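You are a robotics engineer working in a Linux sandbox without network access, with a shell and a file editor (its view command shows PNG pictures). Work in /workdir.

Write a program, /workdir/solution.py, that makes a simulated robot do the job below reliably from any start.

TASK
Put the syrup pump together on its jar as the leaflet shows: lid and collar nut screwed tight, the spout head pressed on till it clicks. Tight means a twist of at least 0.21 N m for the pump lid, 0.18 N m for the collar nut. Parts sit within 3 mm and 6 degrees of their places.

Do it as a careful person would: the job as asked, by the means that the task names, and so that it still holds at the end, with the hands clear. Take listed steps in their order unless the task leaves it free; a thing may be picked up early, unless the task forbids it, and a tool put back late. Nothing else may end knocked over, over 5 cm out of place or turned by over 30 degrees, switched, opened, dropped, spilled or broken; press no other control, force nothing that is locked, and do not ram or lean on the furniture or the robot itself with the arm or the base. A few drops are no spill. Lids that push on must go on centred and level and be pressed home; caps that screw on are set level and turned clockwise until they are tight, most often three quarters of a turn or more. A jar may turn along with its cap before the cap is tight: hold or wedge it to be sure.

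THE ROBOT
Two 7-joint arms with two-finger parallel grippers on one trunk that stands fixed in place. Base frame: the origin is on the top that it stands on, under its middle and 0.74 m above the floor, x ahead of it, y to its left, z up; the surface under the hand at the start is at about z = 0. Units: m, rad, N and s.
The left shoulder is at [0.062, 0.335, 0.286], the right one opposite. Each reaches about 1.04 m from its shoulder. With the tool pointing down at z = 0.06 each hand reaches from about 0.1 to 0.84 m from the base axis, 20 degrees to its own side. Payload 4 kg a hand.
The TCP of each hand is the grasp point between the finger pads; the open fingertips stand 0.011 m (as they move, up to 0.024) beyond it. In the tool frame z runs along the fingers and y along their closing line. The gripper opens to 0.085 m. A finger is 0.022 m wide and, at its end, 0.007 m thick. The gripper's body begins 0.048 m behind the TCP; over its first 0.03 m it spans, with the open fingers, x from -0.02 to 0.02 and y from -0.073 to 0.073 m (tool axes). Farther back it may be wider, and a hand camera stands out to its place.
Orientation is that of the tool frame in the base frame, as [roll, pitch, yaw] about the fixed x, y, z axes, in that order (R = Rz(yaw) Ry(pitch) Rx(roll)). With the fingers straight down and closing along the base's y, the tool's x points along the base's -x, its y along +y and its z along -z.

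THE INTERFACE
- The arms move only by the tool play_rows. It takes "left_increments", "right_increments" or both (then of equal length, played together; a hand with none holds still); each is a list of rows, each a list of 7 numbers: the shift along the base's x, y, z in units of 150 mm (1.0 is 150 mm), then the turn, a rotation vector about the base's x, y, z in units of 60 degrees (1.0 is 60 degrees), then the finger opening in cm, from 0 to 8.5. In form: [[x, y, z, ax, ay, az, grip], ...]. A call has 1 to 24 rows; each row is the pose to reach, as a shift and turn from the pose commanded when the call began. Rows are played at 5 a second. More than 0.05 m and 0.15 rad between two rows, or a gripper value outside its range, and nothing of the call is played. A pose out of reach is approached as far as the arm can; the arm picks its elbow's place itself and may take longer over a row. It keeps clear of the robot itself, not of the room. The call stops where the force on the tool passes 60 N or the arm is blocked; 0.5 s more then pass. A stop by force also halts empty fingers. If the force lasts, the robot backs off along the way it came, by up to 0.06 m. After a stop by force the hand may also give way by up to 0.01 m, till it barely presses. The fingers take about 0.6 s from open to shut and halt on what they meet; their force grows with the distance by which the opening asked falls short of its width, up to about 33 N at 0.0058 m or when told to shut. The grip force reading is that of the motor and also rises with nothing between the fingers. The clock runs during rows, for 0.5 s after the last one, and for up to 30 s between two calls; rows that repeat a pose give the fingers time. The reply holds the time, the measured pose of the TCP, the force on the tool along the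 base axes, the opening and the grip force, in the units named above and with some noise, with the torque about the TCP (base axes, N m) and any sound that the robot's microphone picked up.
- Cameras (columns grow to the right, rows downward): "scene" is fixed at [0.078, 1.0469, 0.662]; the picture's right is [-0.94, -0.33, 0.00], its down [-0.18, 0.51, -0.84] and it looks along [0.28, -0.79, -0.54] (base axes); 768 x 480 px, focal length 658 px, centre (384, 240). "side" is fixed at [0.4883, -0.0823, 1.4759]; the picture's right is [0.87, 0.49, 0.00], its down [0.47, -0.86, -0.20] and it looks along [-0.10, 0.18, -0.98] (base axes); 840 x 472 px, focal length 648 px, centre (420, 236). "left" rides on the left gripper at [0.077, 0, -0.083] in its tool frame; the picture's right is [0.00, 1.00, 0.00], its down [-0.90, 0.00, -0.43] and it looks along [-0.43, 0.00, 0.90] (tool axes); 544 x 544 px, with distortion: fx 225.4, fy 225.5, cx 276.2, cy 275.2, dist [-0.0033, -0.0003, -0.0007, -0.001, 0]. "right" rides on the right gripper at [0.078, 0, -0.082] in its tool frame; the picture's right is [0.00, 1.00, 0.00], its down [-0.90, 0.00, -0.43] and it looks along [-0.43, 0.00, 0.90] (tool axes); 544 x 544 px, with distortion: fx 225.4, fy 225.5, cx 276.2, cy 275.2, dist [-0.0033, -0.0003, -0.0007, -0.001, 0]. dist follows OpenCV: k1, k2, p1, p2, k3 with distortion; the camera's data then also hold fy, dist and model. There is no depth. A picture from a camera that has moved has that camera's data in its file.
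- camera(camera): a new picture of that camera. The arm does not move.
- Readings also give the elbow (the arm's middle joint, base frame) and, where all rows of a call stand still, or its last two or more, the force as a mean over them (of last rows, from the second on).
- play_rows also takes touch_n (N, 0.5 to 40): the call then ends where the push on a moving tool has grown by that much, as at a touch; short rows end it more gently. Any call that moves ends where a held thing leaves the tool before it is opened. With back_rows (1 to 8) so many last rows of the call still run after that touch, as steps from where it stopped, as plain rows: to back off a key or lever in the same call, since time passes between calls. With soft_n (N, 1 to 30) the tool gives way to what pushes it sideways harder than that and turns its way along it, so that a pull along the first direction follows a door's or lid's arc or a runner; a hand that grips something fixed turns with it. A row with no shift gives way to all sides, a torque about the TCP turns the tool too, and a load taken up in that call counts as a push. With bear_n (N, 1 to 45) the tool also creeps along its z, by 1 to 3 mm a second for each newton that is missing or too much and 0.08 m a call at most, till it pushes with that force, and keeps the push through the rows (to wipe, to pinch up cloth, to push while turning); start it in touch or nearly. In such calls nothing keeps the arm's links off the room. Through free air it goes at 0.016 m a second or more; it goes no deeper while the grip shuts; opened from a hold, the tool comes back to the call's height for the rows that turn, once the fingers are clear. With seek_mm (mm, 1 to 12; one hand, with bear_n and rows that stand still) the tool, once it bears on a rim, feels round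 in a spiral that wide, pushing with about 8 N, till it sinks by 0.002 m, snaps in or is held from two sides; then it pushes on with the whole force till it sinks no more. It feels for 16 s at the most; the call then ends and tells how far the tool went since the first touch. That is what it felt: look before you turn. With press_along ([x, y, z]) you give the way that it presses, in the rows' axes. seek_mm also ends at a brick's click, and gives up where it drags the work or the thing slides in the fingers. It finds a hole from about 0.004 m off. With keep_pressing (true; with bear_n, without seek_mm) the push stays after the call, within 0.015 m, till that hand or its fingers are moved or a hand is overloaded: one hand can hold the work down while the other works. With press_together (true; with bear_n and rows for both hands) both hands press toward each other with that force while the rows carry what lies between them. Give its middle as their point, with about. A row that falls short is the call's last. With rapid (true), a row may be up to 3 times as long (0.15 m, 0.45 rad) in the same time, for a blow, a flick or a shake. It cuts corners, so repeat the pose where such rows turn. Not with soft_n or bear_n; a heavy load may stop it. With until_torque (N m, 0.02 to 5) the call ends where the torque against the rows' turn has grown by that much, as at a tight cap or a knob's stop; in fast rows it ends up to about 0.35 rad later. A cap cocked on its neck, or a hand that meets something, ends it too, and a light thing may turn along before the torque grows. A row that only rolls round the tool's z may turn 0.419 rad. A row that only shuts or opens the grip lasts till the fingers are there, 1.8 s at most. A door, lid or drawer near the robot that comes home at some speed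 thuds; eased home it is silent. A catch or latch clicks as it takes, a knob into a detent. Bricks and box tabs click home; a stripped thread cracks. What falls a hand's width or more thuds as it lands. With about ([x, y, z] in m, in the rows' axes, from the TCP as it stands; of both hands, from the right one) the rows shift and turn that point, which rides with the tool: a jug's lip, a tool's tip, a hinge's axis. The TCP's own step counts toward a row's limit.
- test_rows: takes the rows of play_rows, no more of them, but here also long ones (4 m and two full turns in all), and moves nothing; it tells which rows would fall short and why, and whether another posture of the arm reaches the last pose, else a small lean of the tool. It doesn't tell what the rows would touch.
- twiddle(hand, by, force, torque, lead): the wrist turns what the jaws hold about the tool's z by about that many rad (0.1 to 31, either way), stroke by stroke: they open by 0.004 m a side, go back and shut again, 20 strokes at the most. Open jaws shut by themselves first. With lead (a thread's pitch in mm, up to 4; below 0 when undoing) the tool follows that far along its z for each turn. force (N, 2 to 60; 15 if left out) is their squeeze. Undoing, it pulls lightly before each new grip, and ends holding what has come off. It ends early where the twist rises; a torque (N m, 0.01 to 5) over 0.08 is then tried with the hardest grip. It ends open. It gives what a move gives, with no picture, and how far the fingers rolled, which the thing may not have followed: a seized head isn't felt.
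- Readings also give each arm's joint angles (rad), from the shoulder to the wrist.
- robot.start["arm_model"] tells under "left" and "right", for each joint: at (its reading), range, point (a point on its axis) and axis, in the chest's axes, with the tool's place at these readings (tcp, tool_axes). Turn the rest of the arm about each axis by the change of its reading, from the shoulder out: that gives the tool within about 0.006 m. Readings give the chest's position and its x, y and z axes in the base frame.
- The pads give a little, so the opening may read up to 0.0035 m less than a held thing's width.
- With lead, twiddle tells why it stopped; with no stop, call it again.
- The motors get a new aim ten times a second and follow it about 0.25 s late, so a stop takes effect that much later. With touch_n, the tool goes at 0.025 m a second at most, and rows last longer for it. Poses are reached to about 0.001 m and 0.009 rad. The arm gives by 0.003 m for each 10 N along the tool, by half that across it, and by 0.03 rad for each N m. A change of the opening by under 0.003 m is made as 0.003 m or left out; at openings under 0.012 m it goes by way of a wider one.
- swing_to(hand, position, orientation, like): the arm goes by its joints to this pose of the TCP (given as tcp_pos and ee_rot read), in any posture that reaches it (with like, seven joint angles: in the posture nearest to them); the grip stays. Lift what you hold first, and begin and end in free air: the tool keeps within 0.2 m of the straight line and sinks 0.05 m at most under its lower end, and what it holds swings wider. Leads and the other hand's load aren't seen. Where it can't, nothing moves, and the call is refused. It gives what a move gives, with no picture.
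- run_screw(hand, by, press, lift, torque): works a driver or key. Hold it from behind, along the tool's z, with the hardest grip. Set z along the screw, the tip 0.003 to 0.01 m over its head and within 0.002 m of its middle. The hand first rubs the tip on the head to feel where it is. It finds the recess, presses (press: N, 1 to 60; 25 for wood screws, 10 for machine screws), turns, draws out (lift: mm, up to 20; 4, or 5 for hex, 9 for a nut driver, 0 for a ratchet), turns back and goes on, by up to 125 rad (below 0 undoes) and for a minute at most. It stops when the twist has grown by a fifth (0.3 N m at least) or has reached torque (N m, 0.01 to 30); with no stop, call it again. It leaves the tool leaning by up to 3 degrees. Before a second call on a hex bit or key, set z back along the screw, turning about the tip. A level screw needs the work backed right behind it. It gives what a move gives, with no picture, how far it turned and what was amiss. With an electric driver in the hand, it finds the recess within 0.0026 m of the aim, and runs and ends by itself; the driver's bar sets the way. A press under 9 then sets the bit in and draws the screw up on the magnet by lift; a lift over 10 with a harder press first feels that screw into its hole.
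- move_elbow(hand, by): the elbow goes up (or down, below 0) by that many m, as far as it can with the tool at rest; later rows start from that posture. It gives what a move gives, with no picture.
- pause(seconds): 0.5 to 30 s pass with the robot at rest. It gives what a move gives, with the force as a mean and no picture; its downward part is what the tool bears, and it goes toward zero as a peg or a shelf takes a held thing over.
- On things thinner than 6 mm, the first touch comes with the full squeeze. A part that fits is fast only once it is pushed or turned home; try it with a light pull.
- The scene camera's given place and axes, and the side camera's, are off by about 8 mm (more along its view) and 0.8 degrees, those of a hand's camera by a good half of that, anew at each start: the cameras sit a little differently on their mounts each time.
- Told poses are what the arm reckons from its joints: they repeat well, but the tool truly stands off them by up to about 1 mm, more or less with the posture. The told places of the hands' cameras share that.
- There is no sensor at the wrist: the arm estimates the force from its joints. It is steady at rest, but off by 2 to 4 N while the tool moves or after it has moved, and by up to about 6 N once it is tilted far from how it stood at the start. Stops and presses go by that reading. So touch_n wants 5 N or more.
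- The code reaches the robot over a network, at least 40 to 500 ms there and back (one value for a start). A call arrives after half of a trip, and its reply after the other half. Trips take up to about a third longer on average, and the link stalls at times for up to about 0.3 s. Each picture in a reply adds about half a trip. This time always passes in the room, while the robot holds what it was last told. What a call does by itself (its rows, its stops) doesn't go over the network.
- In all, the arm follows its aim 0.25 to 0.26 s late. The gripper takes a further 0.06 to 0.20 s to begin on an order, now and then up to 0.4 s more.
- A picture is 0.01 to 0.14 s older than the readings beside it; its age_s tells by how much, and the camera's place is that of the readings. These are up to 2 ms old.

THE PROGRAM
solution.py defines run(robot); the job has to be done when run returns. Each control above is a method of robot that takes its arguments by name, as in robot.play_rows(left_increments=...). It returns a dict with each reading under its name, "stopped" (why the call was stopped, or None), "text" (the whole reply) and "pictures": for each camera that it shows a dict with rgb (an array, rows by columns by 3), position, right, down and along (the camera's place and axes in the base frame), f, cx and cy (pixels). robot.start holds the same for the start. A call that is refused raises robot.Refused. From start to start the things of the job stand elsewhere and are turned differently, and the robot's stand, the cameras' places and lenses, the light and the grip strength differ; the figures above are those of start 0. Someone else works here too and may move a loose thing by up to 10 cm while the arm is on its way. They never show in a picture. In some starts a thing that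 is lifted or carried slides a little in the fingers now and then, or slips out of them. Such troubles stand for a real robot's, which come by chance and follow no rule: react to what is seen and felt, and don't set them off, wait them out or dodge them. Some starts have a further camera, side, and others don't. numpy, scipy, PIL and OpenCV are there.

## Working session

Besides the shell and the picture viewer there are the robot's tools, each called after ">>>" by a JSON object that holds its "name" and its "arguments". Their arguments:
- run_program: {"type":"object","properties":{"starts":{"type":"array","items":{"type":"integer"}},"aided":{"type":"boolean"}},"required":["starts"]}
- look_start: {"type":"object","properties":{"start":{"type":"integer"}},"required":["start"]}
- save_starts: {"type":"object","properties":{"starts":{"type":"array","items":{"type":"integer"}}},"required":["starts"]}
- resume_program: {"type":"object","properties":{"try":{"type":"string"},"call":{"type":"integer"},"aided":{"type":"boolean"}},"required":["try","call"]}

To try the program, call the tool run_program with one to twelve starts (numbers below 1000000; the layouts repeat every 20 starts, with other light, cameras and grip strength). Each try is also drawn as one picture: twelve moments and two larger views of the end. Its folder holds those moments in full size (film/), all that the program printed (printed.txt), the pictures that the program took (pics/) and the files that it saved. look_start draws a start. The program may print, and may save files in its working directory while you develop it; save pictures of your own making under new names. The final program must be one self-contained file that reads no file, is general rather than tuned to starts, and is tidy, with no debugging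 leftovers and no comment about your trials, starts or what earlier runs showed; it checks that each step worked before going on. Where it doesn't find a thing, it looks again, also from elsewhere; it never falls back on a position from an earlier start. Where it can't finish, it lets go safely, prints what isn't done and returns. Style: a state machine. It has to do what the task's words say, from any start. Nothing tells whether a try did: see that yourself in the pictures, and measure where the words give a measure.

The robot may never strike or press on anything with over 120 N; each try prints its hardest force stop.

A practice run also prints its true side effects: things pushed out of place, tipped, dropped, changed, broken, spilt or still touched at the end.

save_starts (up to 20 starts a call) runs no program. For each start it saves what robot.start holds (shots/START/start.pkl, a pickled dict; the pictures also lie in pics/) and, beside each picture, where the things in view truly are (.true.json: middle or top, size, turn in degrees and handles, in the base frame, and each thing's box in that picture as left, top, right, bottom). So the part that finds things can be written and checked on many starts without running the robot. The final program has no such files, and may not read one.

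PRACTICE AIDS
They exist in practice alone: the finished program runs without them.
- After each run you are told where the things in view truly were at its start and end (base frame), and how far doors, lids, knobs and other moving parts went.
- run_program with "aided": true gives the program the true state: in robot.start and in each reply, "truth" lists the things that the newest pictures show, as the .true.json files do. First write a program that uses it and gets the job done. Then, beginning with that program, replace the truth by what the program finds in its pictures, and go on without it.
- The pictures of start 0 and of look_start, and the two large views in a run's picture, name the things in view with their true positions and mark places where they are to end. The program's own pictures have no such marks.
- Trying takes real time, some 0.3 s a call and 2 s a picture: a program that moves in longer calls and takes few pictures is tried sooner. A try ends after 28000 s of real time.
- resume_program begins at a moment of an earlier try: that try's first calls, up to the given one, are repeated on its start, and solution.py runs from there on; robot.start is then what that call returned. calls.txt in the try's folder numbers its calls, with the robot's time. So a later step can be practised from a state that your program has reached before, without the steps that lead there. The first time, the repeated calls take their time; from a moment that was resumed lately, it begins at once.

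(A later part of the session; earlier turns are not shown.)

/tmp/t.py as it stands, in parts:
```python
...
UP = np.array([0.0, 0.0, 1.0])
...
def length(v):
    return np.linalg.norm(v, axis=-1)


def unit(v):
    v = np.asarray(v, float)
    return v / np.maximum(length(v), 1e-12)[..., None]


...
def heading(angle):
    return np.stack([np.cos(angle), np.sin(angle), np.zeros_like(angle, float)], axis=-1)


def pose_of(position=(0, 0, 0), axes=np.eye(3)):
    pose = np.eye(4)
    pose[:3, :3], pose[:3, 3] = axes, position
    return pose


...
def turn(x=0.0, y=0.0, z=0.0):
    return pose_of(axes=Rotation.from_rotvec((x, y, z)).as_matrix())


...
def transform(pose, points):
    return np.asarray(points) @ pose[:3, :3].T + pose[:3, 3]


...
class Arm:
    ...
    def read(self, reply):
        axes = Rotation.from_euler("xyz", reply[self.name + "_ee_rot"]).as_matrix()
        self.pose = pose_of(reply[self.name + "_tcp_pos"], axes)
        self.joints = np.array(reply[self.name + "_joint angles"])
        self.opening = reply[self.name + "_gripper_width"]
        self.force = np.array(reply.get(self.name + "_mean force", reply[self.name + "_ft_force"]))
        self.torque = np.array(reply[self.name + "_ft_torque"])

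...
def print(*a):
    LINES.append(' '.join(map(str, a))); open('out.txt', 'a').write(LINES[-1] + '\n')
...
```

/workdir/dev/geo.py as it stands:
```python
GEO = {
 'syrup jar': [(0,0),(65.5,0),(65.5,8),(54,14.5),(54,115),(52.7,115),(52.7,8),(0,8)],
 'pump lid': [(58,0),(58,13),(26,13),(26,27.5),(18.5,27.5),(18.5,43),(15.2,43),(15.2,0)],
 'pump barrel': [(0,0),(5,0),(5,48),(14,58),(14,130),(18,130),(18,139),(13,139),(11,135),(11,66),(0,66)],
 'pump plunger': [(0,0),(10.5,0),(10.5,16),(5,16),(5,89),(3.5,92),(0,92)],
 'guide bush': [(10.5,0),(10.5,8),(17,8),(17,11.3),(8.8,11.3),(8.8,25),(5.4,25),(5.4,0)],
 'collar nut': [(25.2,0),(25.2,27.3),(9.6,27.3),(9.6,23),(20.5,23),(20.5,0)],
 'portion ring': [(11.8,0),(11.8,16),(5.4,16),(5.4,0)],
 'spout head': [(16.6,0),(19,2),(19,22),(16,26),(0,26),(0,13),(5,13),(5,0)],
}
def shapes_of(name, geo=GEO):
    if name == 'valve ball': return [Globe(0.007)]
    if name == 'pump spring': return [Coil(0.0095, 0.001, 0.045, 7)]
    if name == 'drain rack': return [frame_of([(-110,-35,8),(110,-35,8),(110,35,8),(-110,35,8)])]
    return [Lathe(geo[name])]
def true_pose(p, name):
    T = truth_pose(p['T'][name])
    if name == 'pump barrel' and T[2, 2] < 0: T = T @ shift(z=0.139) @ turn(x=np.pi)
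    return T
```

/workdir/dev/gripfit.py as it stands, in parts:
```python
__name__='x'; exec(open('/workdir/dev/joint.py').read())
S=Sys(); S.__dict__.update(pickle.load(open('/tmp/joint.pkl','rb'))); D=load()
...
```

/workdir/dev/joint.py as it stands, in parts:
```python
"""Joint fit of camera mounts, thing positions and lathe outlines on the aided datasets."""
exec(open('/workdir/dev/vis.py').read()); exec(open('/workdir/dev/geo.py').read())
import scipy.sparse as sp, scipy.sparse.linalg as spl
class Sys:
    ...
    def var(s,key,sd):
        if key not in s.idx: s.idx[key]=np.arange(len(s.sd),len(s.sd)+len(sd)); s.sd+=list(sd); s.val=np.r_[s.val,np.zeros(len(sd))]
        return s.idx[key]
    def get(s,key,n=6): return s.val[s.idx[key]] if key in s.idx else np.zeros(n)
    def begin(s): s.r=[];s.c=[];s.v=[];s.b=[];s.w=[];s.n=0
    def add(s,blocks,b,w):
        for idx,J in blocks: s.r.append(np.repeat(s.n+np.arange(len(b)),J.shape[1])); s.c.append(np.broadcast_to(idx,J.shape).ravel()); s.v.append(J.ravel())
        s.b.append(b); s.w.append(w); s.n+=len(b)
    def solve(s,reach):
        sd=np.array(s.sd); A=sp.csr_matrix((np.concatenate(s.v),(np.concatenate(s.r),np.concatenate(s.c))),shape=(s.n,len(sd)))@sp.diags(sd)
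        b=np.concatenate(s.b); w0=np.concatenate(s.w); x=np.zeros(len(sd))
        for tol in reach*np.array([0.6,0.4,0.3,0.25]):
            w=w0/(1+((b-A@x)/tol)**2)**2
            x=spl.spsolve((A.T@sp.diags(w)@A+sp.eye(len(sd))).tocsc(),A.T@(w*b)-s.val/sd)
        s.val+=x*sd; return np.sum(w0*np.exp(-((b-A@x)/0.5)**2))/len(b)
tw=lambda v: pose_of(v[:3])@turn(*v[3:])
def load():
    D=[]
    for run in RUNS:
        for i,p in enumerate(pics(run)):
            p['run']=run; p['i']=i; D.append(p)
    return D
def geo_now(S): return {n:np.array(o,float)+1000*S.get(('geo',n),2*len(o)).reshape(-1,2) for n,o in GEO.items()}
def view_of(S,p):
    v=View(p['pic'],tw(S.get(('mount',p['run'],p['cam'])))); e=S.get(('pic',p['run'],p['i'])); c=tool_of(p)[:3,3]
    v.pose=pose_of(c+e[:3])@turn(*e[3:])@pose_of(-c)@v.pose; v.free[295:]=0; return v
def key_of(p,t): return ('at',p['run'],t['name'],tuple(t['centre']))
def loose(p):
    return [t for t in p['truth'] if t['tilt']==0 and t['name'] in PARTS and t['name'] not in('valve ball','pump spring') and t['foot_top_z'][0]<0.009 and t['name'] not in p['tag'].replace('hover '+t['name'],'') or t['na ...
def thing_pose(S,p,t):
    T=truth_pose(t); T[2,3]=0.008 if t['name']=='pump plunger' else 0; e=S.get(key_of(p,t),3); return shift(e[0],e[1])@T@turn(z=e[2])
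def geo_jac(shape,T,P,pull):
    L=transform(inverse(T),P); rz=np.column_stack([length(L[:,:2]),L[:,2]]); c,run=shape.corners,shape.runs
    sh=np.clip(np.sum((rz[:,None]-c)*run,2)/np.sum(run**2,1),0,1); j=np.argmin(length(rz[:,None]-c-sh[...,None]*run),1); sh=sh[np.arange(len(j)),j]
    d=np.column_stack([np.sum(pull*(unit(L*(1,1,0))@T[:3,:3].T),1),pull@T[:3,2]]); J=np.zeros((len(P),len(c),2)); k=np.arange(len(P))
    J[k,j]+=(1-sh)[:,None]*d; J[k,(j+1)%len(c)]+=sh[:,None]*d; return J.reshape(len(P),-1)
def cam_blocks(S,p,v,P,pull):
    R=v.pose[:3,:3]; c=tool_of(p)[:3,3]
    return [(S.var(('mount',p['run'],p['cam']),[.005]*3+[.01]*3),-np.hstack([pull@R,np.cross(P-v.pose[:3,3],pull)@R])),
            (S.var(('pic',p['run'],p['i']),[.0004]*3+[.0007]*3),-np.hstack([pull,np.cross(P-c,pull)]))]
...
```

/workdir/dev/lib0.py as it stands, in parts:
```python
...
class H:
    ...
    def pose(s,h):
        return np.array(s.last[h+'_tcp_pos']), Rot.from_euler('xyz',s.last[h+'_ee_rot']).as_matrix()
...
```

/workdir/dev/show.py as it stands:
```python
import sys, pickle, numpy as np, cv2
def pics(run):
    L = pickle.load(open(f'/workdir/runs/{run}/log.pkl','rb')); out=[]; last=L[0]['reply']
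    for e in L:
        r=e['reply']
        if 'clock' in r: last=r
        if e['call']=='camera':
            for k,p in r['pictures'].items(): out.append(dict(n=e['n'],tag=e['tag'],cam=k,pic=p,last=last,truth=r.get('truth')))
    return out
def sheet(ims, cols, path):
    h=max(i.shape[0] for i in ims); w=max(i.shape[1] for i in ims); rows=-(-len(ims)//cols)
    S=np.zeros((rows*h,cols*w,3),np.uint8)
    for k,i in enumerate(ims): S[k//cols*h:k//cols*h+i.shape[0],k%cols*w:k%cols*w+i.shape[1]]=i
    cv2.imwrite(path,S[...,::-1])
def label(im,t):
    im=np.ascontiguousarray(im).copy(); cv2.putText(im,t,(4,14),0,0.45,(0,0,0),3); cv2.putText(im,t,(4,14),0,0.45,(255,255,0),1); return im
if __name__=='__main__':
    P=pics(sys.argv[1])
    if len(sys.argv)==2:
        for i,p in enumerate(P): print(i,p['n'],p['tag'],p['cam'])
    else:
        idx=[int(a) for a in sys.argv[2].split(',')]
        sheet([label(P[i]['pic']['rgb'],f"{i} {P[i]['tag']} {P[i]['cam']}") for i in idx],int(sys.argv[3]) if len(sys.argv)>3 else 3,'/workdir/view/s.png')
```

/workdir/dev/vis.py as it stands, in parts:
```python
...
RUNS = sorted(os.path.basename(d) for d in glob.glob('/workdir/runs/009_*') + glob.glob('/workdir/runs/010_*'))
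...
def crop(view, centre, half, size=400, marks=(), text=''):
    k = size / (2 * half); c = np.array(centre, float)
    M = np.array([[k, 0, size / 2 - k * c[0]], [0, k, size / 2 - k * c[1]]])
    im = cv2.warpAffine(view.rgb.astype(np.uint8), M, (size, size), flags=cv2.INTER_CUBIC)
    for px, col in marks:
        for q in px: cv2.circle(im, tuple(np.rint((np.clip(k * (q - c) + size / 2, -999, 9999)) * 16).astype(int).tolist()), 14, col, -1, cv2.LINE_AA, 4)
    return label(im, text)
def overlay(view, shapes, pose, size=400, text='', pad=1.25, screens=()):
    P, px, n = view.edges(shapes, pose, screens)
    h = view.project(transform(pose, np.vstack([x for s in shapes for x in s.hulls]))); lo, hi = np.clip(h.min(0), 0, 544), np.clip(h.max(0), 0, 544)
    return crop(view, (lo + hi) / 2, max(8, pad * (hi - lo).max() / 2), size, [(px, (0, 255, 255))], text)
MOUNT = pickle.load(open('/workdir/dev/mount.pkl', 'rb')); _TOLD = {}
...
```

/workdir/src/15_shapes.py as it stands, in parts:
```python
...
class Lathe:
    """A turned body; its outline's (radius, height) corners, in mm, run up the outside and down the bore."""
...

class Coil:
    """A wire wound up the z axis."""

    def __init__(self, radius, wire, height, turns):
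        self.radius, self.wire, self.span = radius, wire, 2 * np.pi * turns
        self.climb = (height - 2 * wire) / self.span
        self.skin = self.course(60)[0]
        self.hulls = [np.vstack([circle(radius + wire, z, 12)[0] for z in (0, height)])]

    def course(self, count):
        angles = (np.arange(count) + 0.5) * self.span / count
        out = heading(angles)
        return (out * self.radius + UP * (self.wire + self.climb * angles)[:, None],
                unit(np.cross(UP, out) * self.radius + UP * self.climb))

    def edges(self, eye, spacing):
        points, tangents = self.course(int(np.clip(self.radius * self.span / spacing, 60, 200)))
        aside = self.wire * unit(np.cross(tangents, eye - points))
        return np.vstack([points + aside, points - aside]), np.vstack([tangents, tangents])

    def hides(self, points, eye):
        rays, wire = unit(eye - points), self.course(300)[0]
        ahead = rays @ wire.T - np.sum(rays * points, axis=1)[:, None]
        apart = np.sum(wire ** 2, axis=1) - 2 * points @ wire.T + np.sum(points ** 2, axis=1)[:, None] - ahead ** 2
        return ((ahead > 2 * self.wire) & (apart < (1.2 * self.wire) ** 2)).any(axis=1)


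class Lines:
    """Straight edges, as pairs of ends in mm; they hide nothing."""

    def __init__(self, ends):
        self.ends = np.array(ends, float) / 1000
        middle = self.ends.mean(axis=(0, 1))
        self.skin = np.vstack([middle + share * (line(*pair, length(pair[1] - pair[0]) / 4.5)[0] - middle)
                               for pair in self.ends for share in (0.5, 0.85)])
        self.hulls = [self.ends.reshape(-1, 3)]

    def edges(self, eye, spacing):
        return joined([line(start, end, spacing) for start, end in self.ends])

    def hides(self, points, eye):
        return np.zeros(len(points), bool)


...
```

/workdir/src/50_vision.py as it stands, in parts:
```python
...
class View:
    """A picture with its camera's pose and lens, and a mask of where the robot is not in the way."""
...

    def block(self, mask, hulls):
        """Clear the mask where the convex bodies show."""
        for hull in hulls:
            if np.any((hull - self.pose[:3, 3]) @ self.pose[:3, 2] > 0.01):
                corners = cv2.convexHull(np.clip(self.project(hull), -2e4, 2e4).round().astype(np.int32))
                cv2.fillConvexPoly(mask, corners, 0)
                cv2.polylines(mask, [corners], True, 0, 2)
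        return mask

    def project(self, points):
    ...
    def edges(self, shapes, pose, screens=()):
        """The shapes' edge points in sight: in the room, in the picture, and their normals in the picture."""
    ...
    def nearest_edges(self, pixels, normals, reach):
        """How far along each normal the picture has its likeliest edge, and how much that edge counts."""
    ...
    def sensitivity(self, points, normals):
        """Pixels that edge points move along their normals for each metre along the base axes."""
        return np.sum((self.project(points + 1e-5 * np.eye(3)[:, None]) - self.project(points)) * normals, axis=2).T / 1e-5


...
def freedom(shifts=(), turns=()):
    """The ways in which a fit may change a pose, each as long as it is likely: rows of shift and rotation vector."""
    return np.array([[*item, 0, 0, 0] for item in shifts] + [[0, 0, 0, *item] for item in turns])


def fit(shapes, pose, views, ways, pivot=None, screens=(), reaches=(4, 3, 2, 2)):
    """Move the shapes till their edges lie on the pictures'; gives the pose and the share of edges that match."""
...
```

View /workdir/view/s.png

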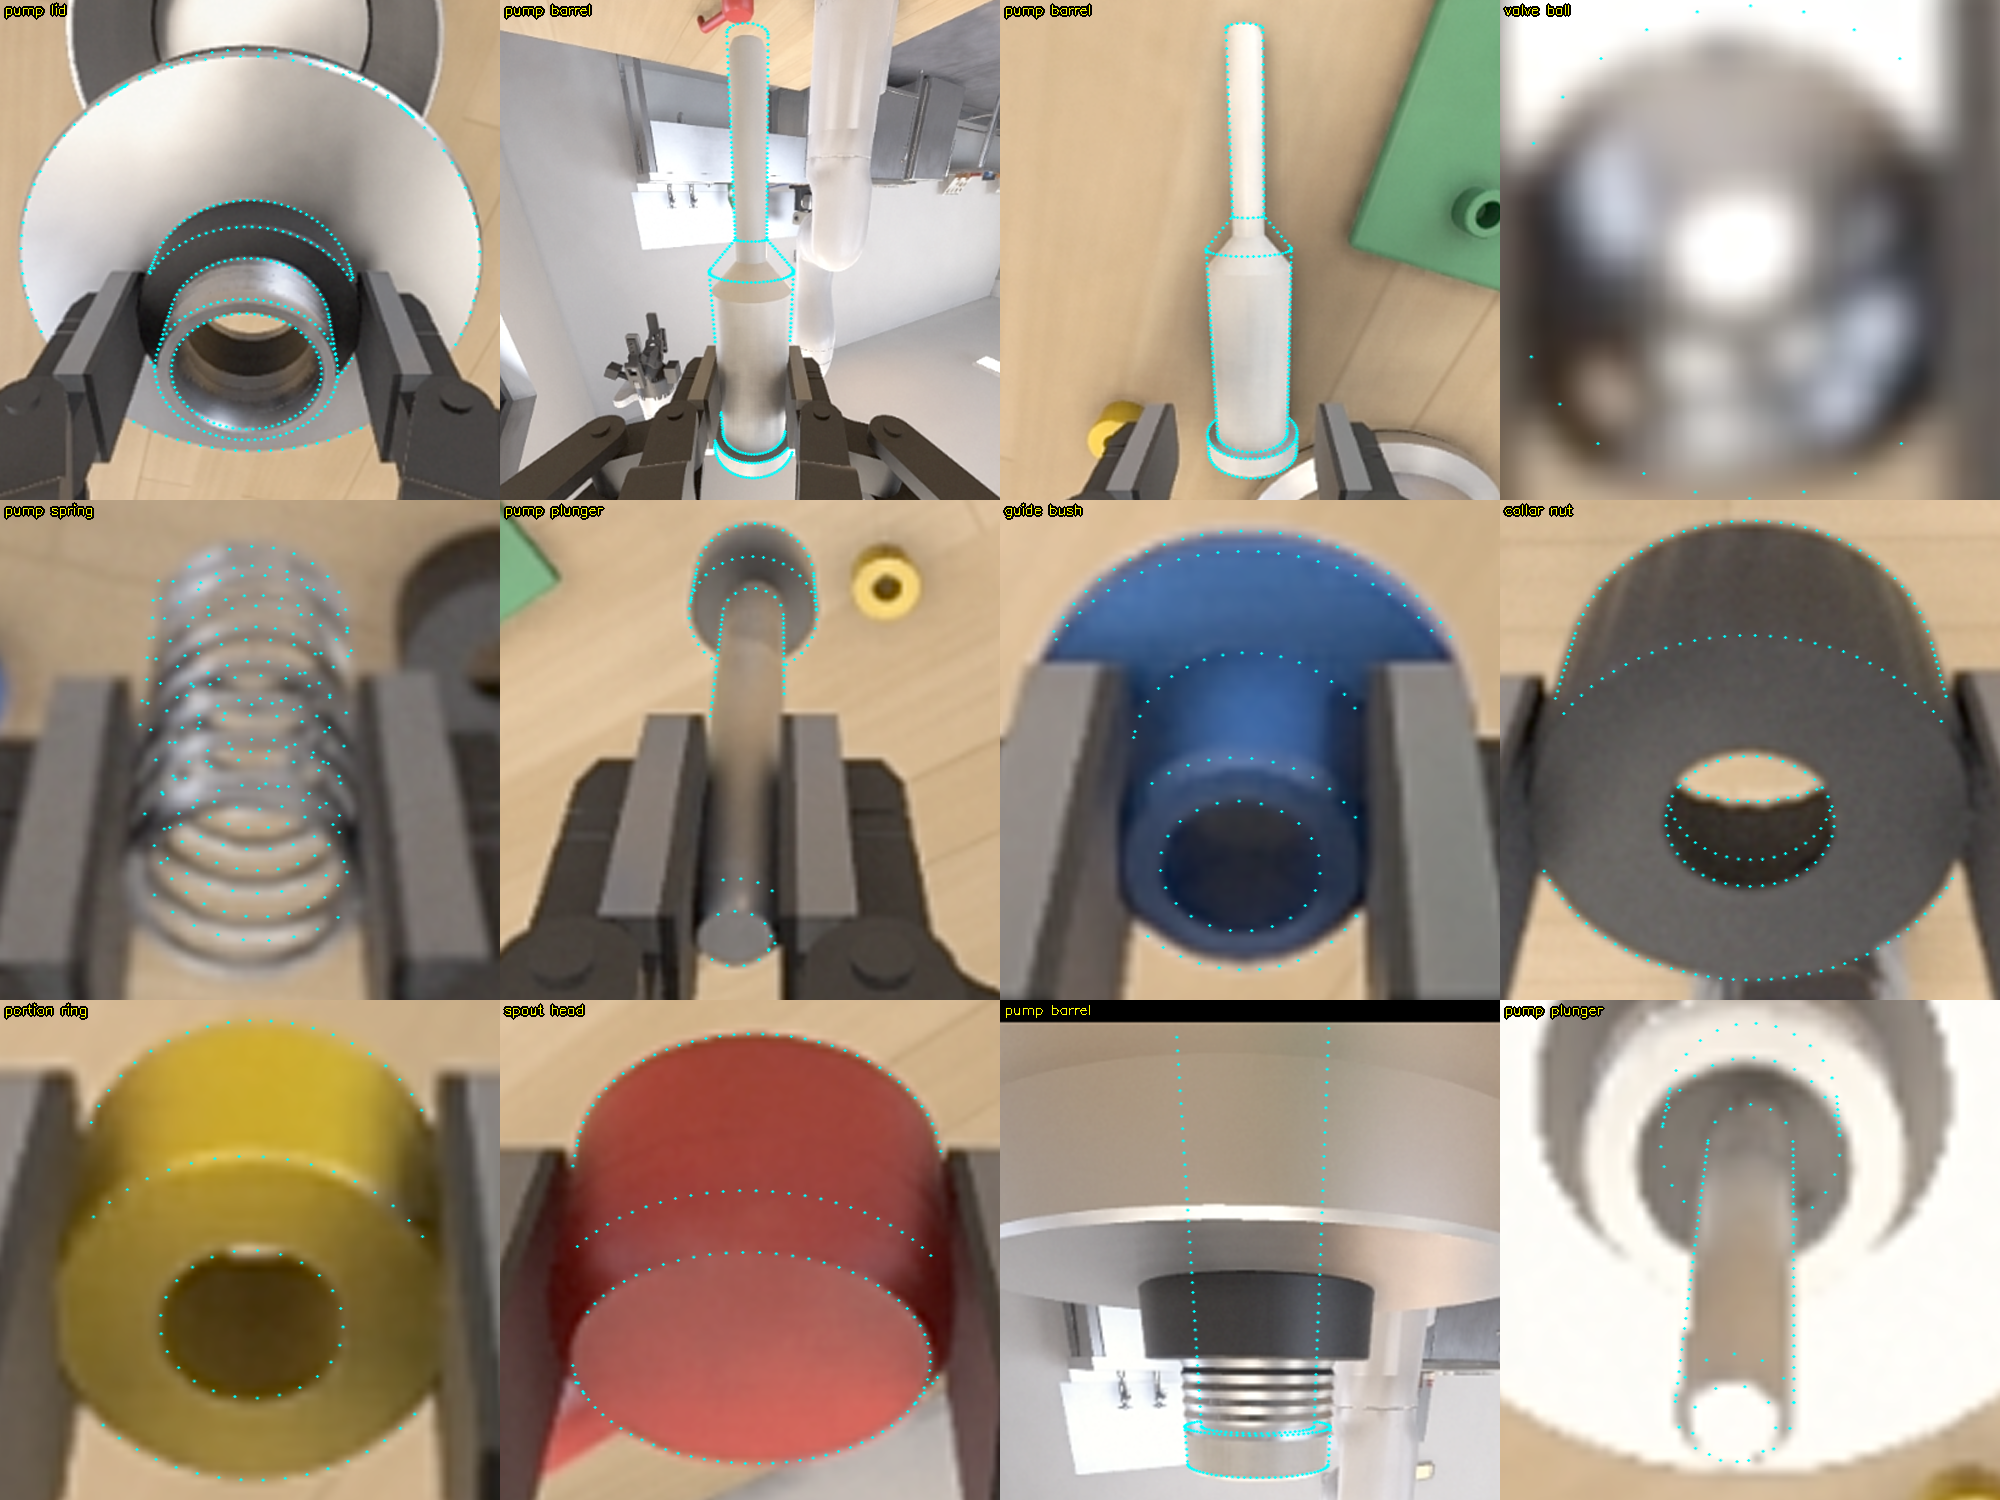

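```bash
cd /workdir && python3 - <<'E'
s=open('/workdir/dev/geo.py').read()
s=s.replace("[(0,0),(5,0),(5,48),(14,58),(14,130),(18,130),(18,139),(13,139),(11,135),(11,66),(0,66)]","[(4.6,0),(4.6,53),(14,63),(14,130),(18,130),(18,139),(12.5,139),(11,136),(11,68),(3,68),(3,0)]").replace("(5,89),(3.5,92)","(5,89),(3,92)")
s=s.replace("(15.2,43),(15.2,0)]","(15.2,43),(15.2,11),(55,11),(55,0)]")
open('/workdir/dev/geo.py','w').write(s)
j=open('/workdir/dev/joint.py').read()
open('/workdir/dev/geofit.py','w').write(j[:j.index('tw=lambda')]+j[j.index('def geo_now'):j.index('def view_of')]+j[j.index('def geo_jac'):j.index('def cam_blocks')]+'''
tw=lambda v: pose_of(v[:3])@turn(*v[3:])
D=[p for r in RUNS for p in load(r) if not p['tag'].startswith(('grip','down','lost'))]; S=Sys(); print(len(D))
for reach in (3,2,2,2):
    S.begin(); geo=geo_now(S); SH={n:shapes_of(n,geo) for n in geo}; t0=time.time()
    for p in D:
        v=view_of(p); poses={n:true_pose(p,n) for n in p['T'] if n in geo}
        for n,T in poses.items():
            t=p['T'][n]
            if t['tilt']>1 and not(n=='pump barrel' and t['tilt']>75) or length(T[:3,3]-v.pose[:3,3])>(0.5 if n=='syrup jar' else 0.33): continue
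            key=('at',p['run'],p['i'],n); e=S.get(key); c=np.array(t['centre']); T=pose_of(c+e[:3])@turn(*e[3:])@pose_of(-c)@T
            rest=t['foot_top_z'][0]==0 and t['tilt']==0
            if rest: T[2,3]=e[2]
            P,px,nm=v.edges(SH[n],T,[(SH[m][0],U) for m,U in poses.items() if m!=n and length((U-T)[:2,3])<0.2])
            if len(P)<15: continue
            pull=v.sensitivity(P,nm); off,w=v.nearest_edges(px,nm,reach)
            S.add([(S.var(key,[.0005,.0005,.0003 if rest else .0005]+[.001 if rest else .006]*3),np.hstack([pull,np.cross(P-c,pull)])),
                   (S.var(('geo',n),[(1e-9 if (r==0 and k==0) or (z==0 and k==1) else .0003) for r,z in GEO[n] for k in (0,1)]),geo_jac(SH[n][0],T,P,pull))],off,w*min(1,120/len(P)))
    print(reach,S.n,round(S.solve(reach),3),round(time.time()-t0))
for n,o in geo_now(S).items(): print(n,np.round(o,2).tolist())
''')
E
python3 dev/geofit.py
```

```text
433
3 165662 0.325 5
2 160685 0.34 5
2 158234 0.348 5
2 158161 0.348 5
syrup jar [[-0.0, 0.0], [64.57, 0.0], [65.99, 11.56], [54.87, 17.71], [53.75, 113.76], [53.35, 114.84], [51.86, 8.3], [-0.0, 8.0]]
pump lid [[56.8, -0.0], [57.68, 13.29], [25.73, 13.23], [25.77, 27.27], [18.21, 27.87], [18.0, 43.54], [15.37, 43.57], [14.45, 10.82], [55.0, 11.0], [55.0, -0.0]]
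pump barrel [[5.08, 0.0], [4.98, 53.25], [14.02, 63.72], [14.22, 130.34], [18.09, 130.44], [18.15, 138.48], [12.05, 139.61], [11.33, 136.13], [11.02, 68.01], [3.09, 68.0], [3.01, -0.0]]
pump plunger [[-0.0, 0.0], [9.91, 0.0], [10.67, 14.74], [4.99, 15.85], [4.99, 89.07], [3.59, 92.77], [0.0, 92.01]]
guide bush [[10.24, 0.0], [10.5, 8.0], [16.52, 8.1], [17.08, 11.37], [8.79, 11.42], [8.93, 24.71], [5.36, 25.81], [5.65, 0.0]]
collar nut [[25.45, 0.0], [25.22, 27.32], [9.84, 27.39], [10.57, 23.46], [20.5, 23.0], [20.61, 0.0]]
portion ring [[11.61, 0.0], [11.91, 16.2], [5.33, 16.64], [5.84, 0.0]]
spout head [[16.47, 0.0], [18.73, 2.23], [18.94, 21.74], [16.05, 26.53], [-0.0, 26.0], [0.0, 13.0], [5.0, 13.0], [5.0, 0.0]]
```

```bash
cd /workdir && python3 - <<'E'
s=open('/workdir/dev/geo.py').read()
i=s.index('GEO = {'); j=s.index('def shapes_of')
s=s[:i]+'''GEO = {
 'syrup jar': [(0,0),(65,0),(66,12),(54,18),(54,115),(52.5,115),(52.5,8),(0,8)],
 'pump lid': [(57,0),(57,12),(58,12),(58,13.3),(25.8,13.3),(25.8,27.3),(18.1,27.3),(18.1,43.3),(15.2,43.3),(15.2,11),(55,11),(55,0)],
 'pump barrel': [(5,0),(5,53.3),(14.1,63.7),(14.1,130.3),(18.1,130.3),(18.1,139),(12.2,139),(11,136),(11,68),(3,68),(3,0)],
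 'pump plunger': [(0,0),(10.3,0),(10.3,15.5),(5,15.5),(5,89),(3.4,92.3),(0,92.3)],
 'guide bush': [(10.3,0),(10.3,8.1),(16.9,8.1),(16.9,11.3),(8.9,11.3),(8.9,25),(5.4,25.3),(5.4,0)],
 'collar nut': [(25.3,0),(25.3,27.3),(9.9,27.3),(9.9,23.4),(20.5,23.4),(20.5,0)],
 'portion ring': [(11.8,0),(11.8,16.2),(5.4,16.2),(5.4,0)],
 'spout head': [(16.5,0),(18.9,2.2),(18.9,21.8),(16,26.3),(0,26.3),(0,13),(5,13),(5,0)],
}
'''+s[j:]
open('/workdir/dev/geo.py','w').write(s)
E
cat > /tmp/a.py <<'E'
exec(open('/workdir/dev/vis.py').read()); exec(open('/workdir/dev/geo.py').read())
D=[p for r in RUNS for p in load(r)]; ims=[]
# jar seen most from the side, spout seen most from the side, spring close
def side(p,n,lo,hi):
    if n not in p['T'] or n in p['tag'] and not p['tag'].startswith('hover'): return 9
    v=View(p['pic'],p['tool']@MOUNT[p['run'],p['cam']]); c=np.array(p['T'][n]['centre']); d=v.pose[:3,3]-c; px=v.project(c)
    if not(70<px[0]<470 and 70<px[1]<250 and lo<length(d)<hi): return 9
    return d[2]/length(d)+2*length(d)
for n,lo,hi,k in (('syrup jar',0.1,0.35,4),('spout head',0.08,0.3,4),('pump spring',0.08,0.3,4)):
    for p in sorted(D,key=lambda p:side(p,n,lo,hi))[:2*k:2]:
        v=view_of(p); T=true_pose(p,n); S=shapes_of(n); print(n,p['run'],p['i'],p['tag'])
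        if n=='spout head': S=S+[Lines([[(19,0,z),(83,0,z)] for z in (0,26)]+[[(83,0,0),(83,0,26)]])]
        if n=='pump spring': S=[Lathe([(0,0),(10.5,0),(10.5,45),(0,45)]),Lines([[(0,0,45),(14,0,45)]])]
        ims.append(overlay(v,S,T,500,text=n,pad=1.1))
sheet(ims,4,'view/s.png')
E
python3 /tmp/a.py
```

```text
syrup jar 010_start42 18 down pump barrel
syrup jar 010_start45 11 over pump lid
syrup jar 009_start34 18 down valve ball
syrup jar 010_start42 42 down guide bush
spout head 010_start56 56 hover spout head
spout head 010_start41 10 hover pump lid
spout head 010_start43 8 hover pump lid
spout head 010_start47 56 hover spout head
pump spring 010_start50 14 hover pump barrel
pump spring 010_start42 14 hover pump barrel
pump spring 010_start56 60 down spout head
pump spring 010_start42 43 after guide bush
```

View /workdir/view/s.png

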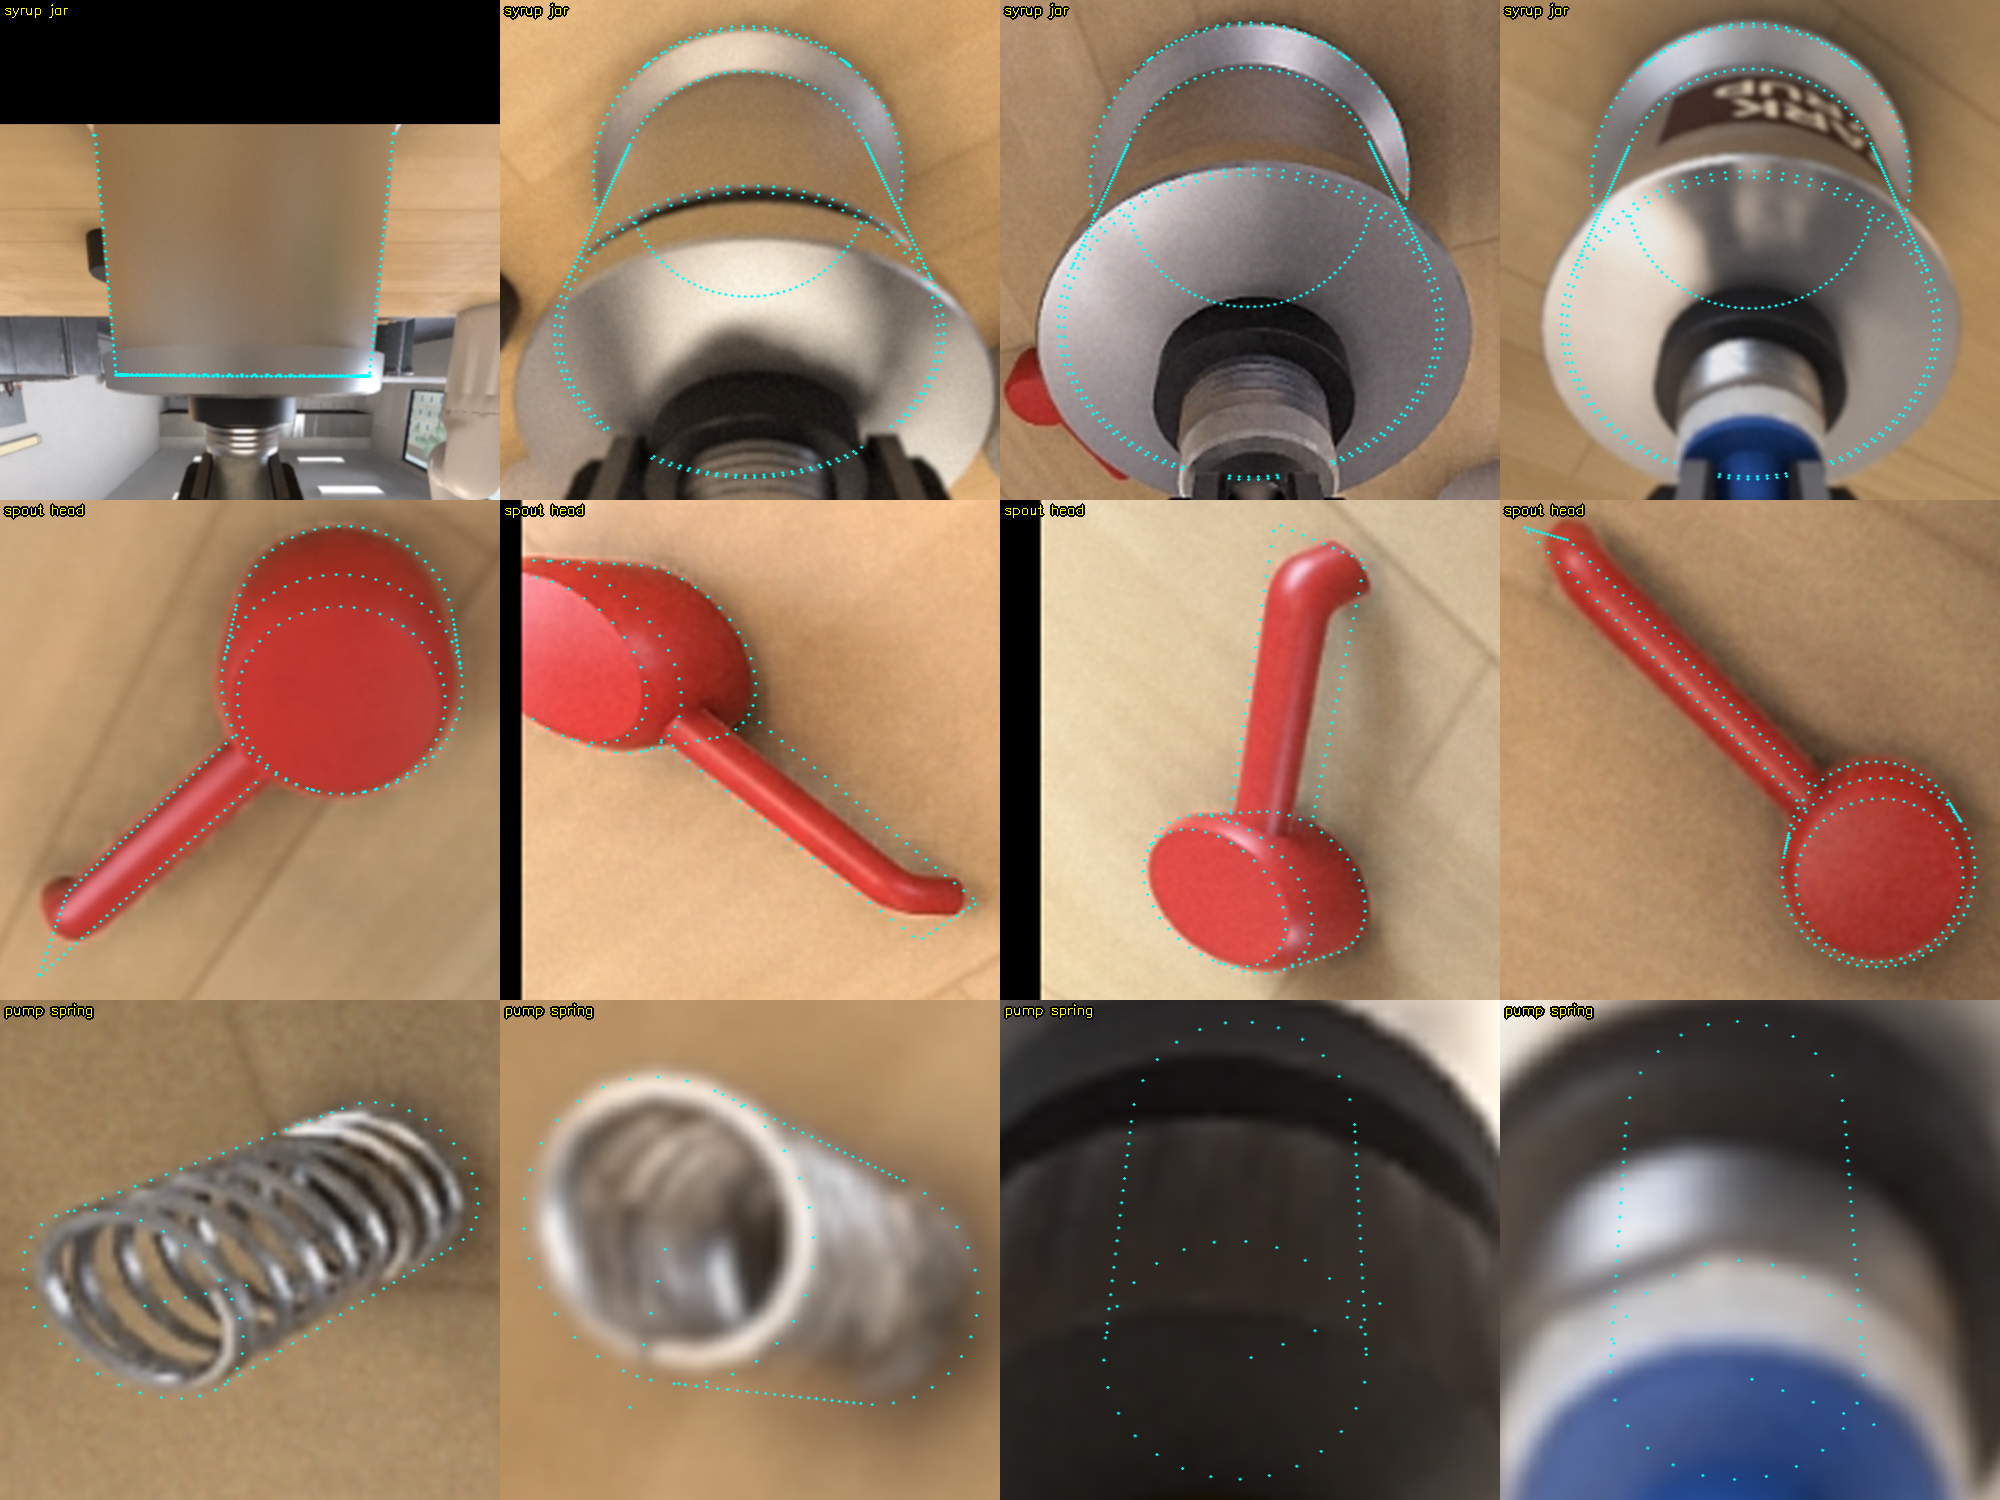

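```bash
cd /workdir && python3 - <<'E'
s=open('/workdir/src/15_shapes.py').read()
old=s[s.index('class Coil:'):s.index('class Lines:')]
new='''class Wire:
    """A round wire or tube of a radius, along a course of points; both in mm."""

    def __init__(self, course, radius):
        self.course, self.radius = np.array(course, float) / 1000, radius / 1000
        self.marks = np.r_[0, np.cumsum(length(np.diff(self.course, axis=0)))]
        self.core, self.skin = self.sample(1.5 * self.radius)[0], self.sample(self.marks[-1] / 40)[0]
        self.hulls = [(self.skin[:, None] + self.radius * np.vstack([np.eye(3), -np.eye(3)])).reshape(-1, 3)]

    def sample(self, spacing):
        marks = np.arange(spacing / 2, self.marks[-1], spacing)
        points = np.column_stack([np.interp(marks, self.marks, axis) for axis in self.course.T])
        return points, unit(np.diff(self.course, axis=0))[np.searchsorted(self.marks, marks) - 1]

    def edges(self, eye, spacing):
        points, tangents = self.sample(max(spacing, self.marks[-1] / 150))
        aside = self.radius * unit(np.cross(tangents, eye - points))
        return np.vstack([points + aside, points - aside]), np.vstack([tangents, tangents])

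    def hides(self, points, eye):
        rays = unit(eye - points)
        ahead = rays @ self.core.T - np.sum(rays * points, axis=1)[:, None]
        apart = np.sum(self.core ** 2, axis=1) - 2 * points @ self.core.T + np.sum(points ** 2, axis=1)[:, None]
        return ((ahead > self.radius) & (apart - ahead ** 2 < (0.95 * self.radius) ** 2)).any(axis=1)


'''
open('/workdir/src/15_shapes.py','w').write(s.replace(old,new))
s=open('/workdir/src/50_vision.py').read()
s=s.replace('''    def block(self, mask, hulls):''','''        across, down = (cv2.Scharr(self.tones, cv2.CV_32F, *order, scale=1 / 32) for order in ((1, 0), (0, 1)))
        self.tensor = np.dstack([(across ** 2 - down ** 2).sum(2), 2 * (across * down).sum(2), (across ** 2 + down ** 2).sum(2)])

    def grain(self, blur):
        """For each pixel the way that edges run there, as a vector of twice their angle; it is short where they are faint."""
        tensor = cv2.GaussianBlur(self.tensor, (0, 0), blur)
        return tensor[..., :2] / (tensor[..., 2:] + 60 / blur)

    def block(self, mask, hulls):''').replace("3)\n\n        across, down =","3)\n        across, down =")
open('/workdir/src/50_vision.py','w').write(s)
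E
cat > /tmp/a.py <<'E'
exec(open('/workdir/dev/vis.py').read()); exec(open('/workdir/dev/geo.py').read())
from scipy.optimize import minimize
D=[p for r in RUNS for p in load(r)]
def near(n,far):
    out=[]
    for p in D:
        t=p['T'].get(n)
        if t and t['foot_top_z'][0]==0 and t['tilt']==0:
            v=View(p['pic'],p['tool']@MOUNT[p['run'],p['cam']]); c=np.array(t['centre']); d=length(v.pose[:3,3]-c); px=v.project(c)
            if 30<px[0]<510 and 30<px[1]<290 and d<far: out.append((d,p))
    return [p for d,p in sorted(out,key=lambda o:o[0])]
def spout(x): return [Lathe(GEO['spout head']),Wire([(19,0,x[0]),(x[1],0,x[2]),(x[3],0,x[4])],x[5])]
PS=near('spout head',0.27)[:30]; V=[view_of(p) for p in PS]; x=np.array([17,70,18,79,7,4.5]); print(len(PS))
T=[fit(spout(x),true_pose(p,'spout head'),[v],freedom(np.eye(3)[:2]*0.001,[UP*0.01]))[0] for p,v in zip(PS,V)]
def err(S,V,T,reach=2):
    e=[]
    for v,t in zip(V,T):
        P,px,nm=v.edges(S,t)
        if len(P): o,w=v.nearest_edges(px,nm,reach); e.append(np.mean(w*np.exp(-(o/0.8)**2)))
    return -np.mean(e)
r=minimize(lambda x:err(spout(x),V,T),x,method='Nelder-Mead',options=dict(maxfev=250,initial_simplex=np.vstack([x,x+np.diag([2,3,2,2,2,.5])]))); print(r.x,r.fun)
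ims=[overlay(V[i],spout(r.x),T[i],400,pad=1.1) for i in (0,7,14,21)]
PS=near('pump spring',0.2)[:4]
for p in PS:
    v=view_of(p); t=true_pose(p,'pump spring'); print(p['run'],p['i'],p['tag'])
    ims.append(crop(v,v.project(transform(t,(0,0,0.022))),40,400,[(v.project(transform(t,[(0.0095,0,0.045),(0.0095,0,0)])),(255,0,0))]))
sheet(ims,4,'view/s.png')
E
python3 /tmp/a.py
```

```text
19
[17.32 70.98 16.74 78.56  8.06  4.92] -0.5552020977838593Traceback (most recent call last):
  File "/tmp/a.py", line 22, in <module>
    ims=[overlay(V[i],spout(r.x),T[i],400,pad=1.1) for i in (0,7,14,21)]
                 ~^^^
IndexError: list index out of range
```

View /workdir/view/s.png

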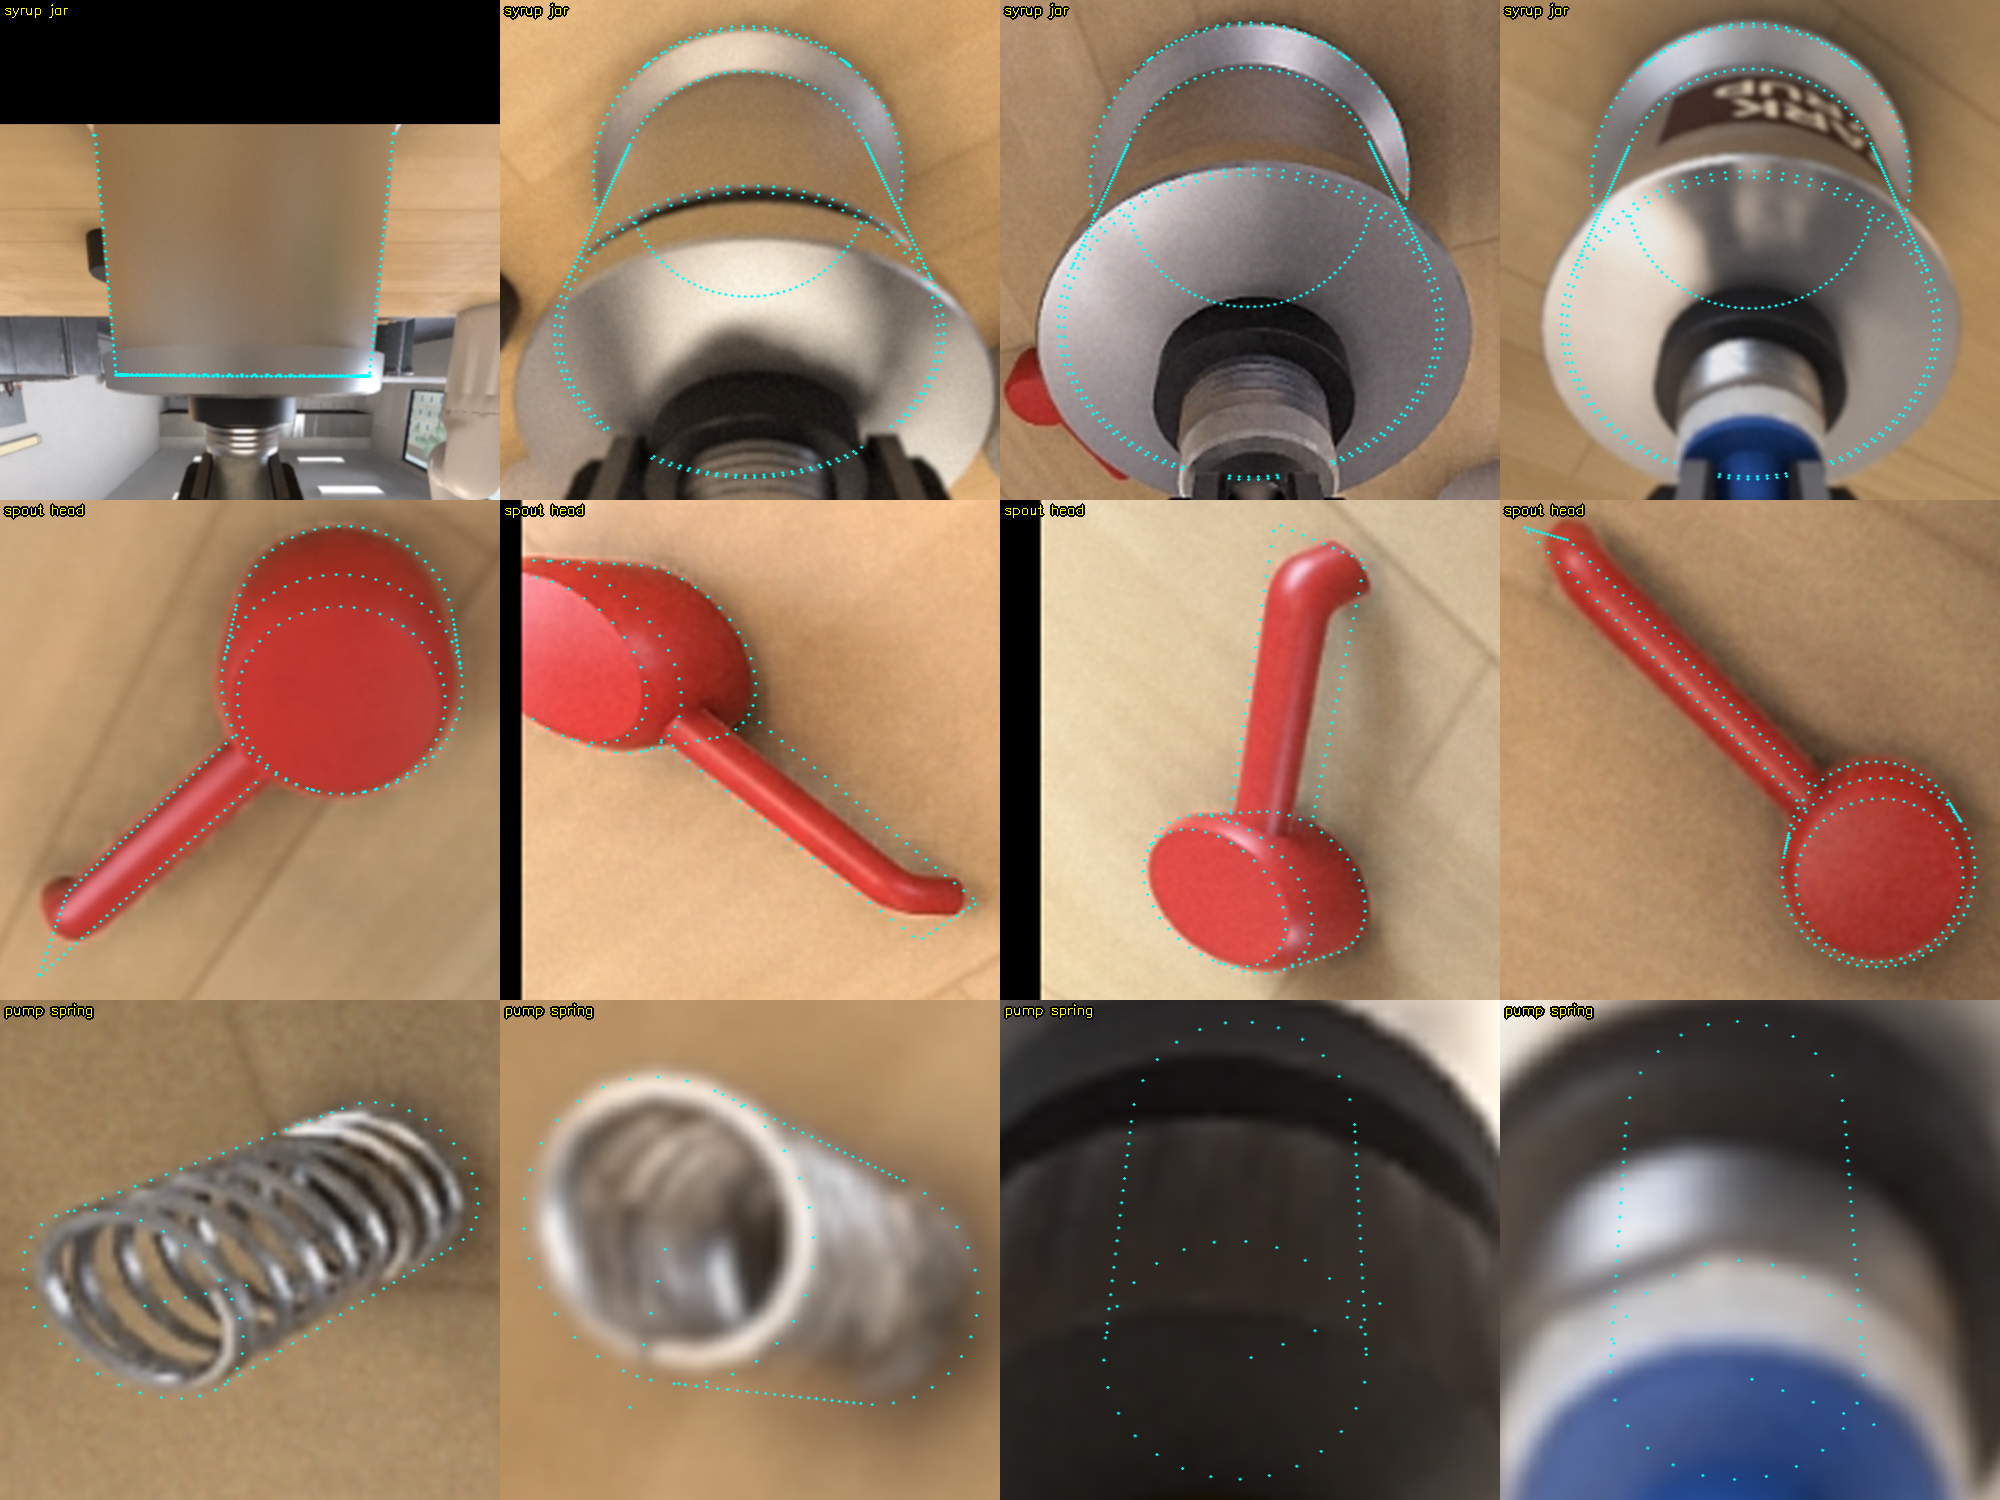

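```bash
cd /workdir && python3 - <<'E'
s=open('/tmp/a.py').read()
open('/tmp/near.py','w').write(s[:s.index('def spout')])
E
cat > /tmp/a.py <<'E'
exec(open('/tmp/near.py').read())
PS=near('pump spring',0.3); print(len(PS))
A,Z=np.meshgrid(np.arange(90)*np.pi/45,np.arange(-4,100)*0.0005); out=heading(A); ims=[]
for R in (0.008,0.0088,0.0096):
    acc=np.zeros(A.shape); W=np.zeros(A.shape)
    for p in PS:
        v=view_of(p); T=true_pose(p,'pump spring'); P=transform(T,out*R+UP*Z[...,None]); d=unit(v.pose[:3,3]-P); f=np.abs(np.sum(d*(out@T[:3,:3].T),-1))
        c=cv2.remap(v.rgb,v.project(P).astype(np.float32),None,cv2.INTER_LINEAR); g=(c[...,2]+10)/(c[...,0]+10); w=f**3/length(v.pose[:3,3]-T[:3,3])**3
        acc+=w*g; W+=w
    m=acc/W; m=(255*(m-m.min())/np.ptp(m)).astype(np.uint8)[::-1]; m=cv2.resize(m,(540,832),interpolation=cv2.INTER_CUBIC); m=np.dstack([m]*3)
    for z in range(0,46,5): cv2.putText(m,str(z),(0,int(832-(z*2+4.5)*8)+4),0,0.5,(255,0,0))
    ims.append(m)
sheet(ims,3,'view/s.png')
E
rm view/s.png; python3 /tmp/a.py
```

```text
24
```

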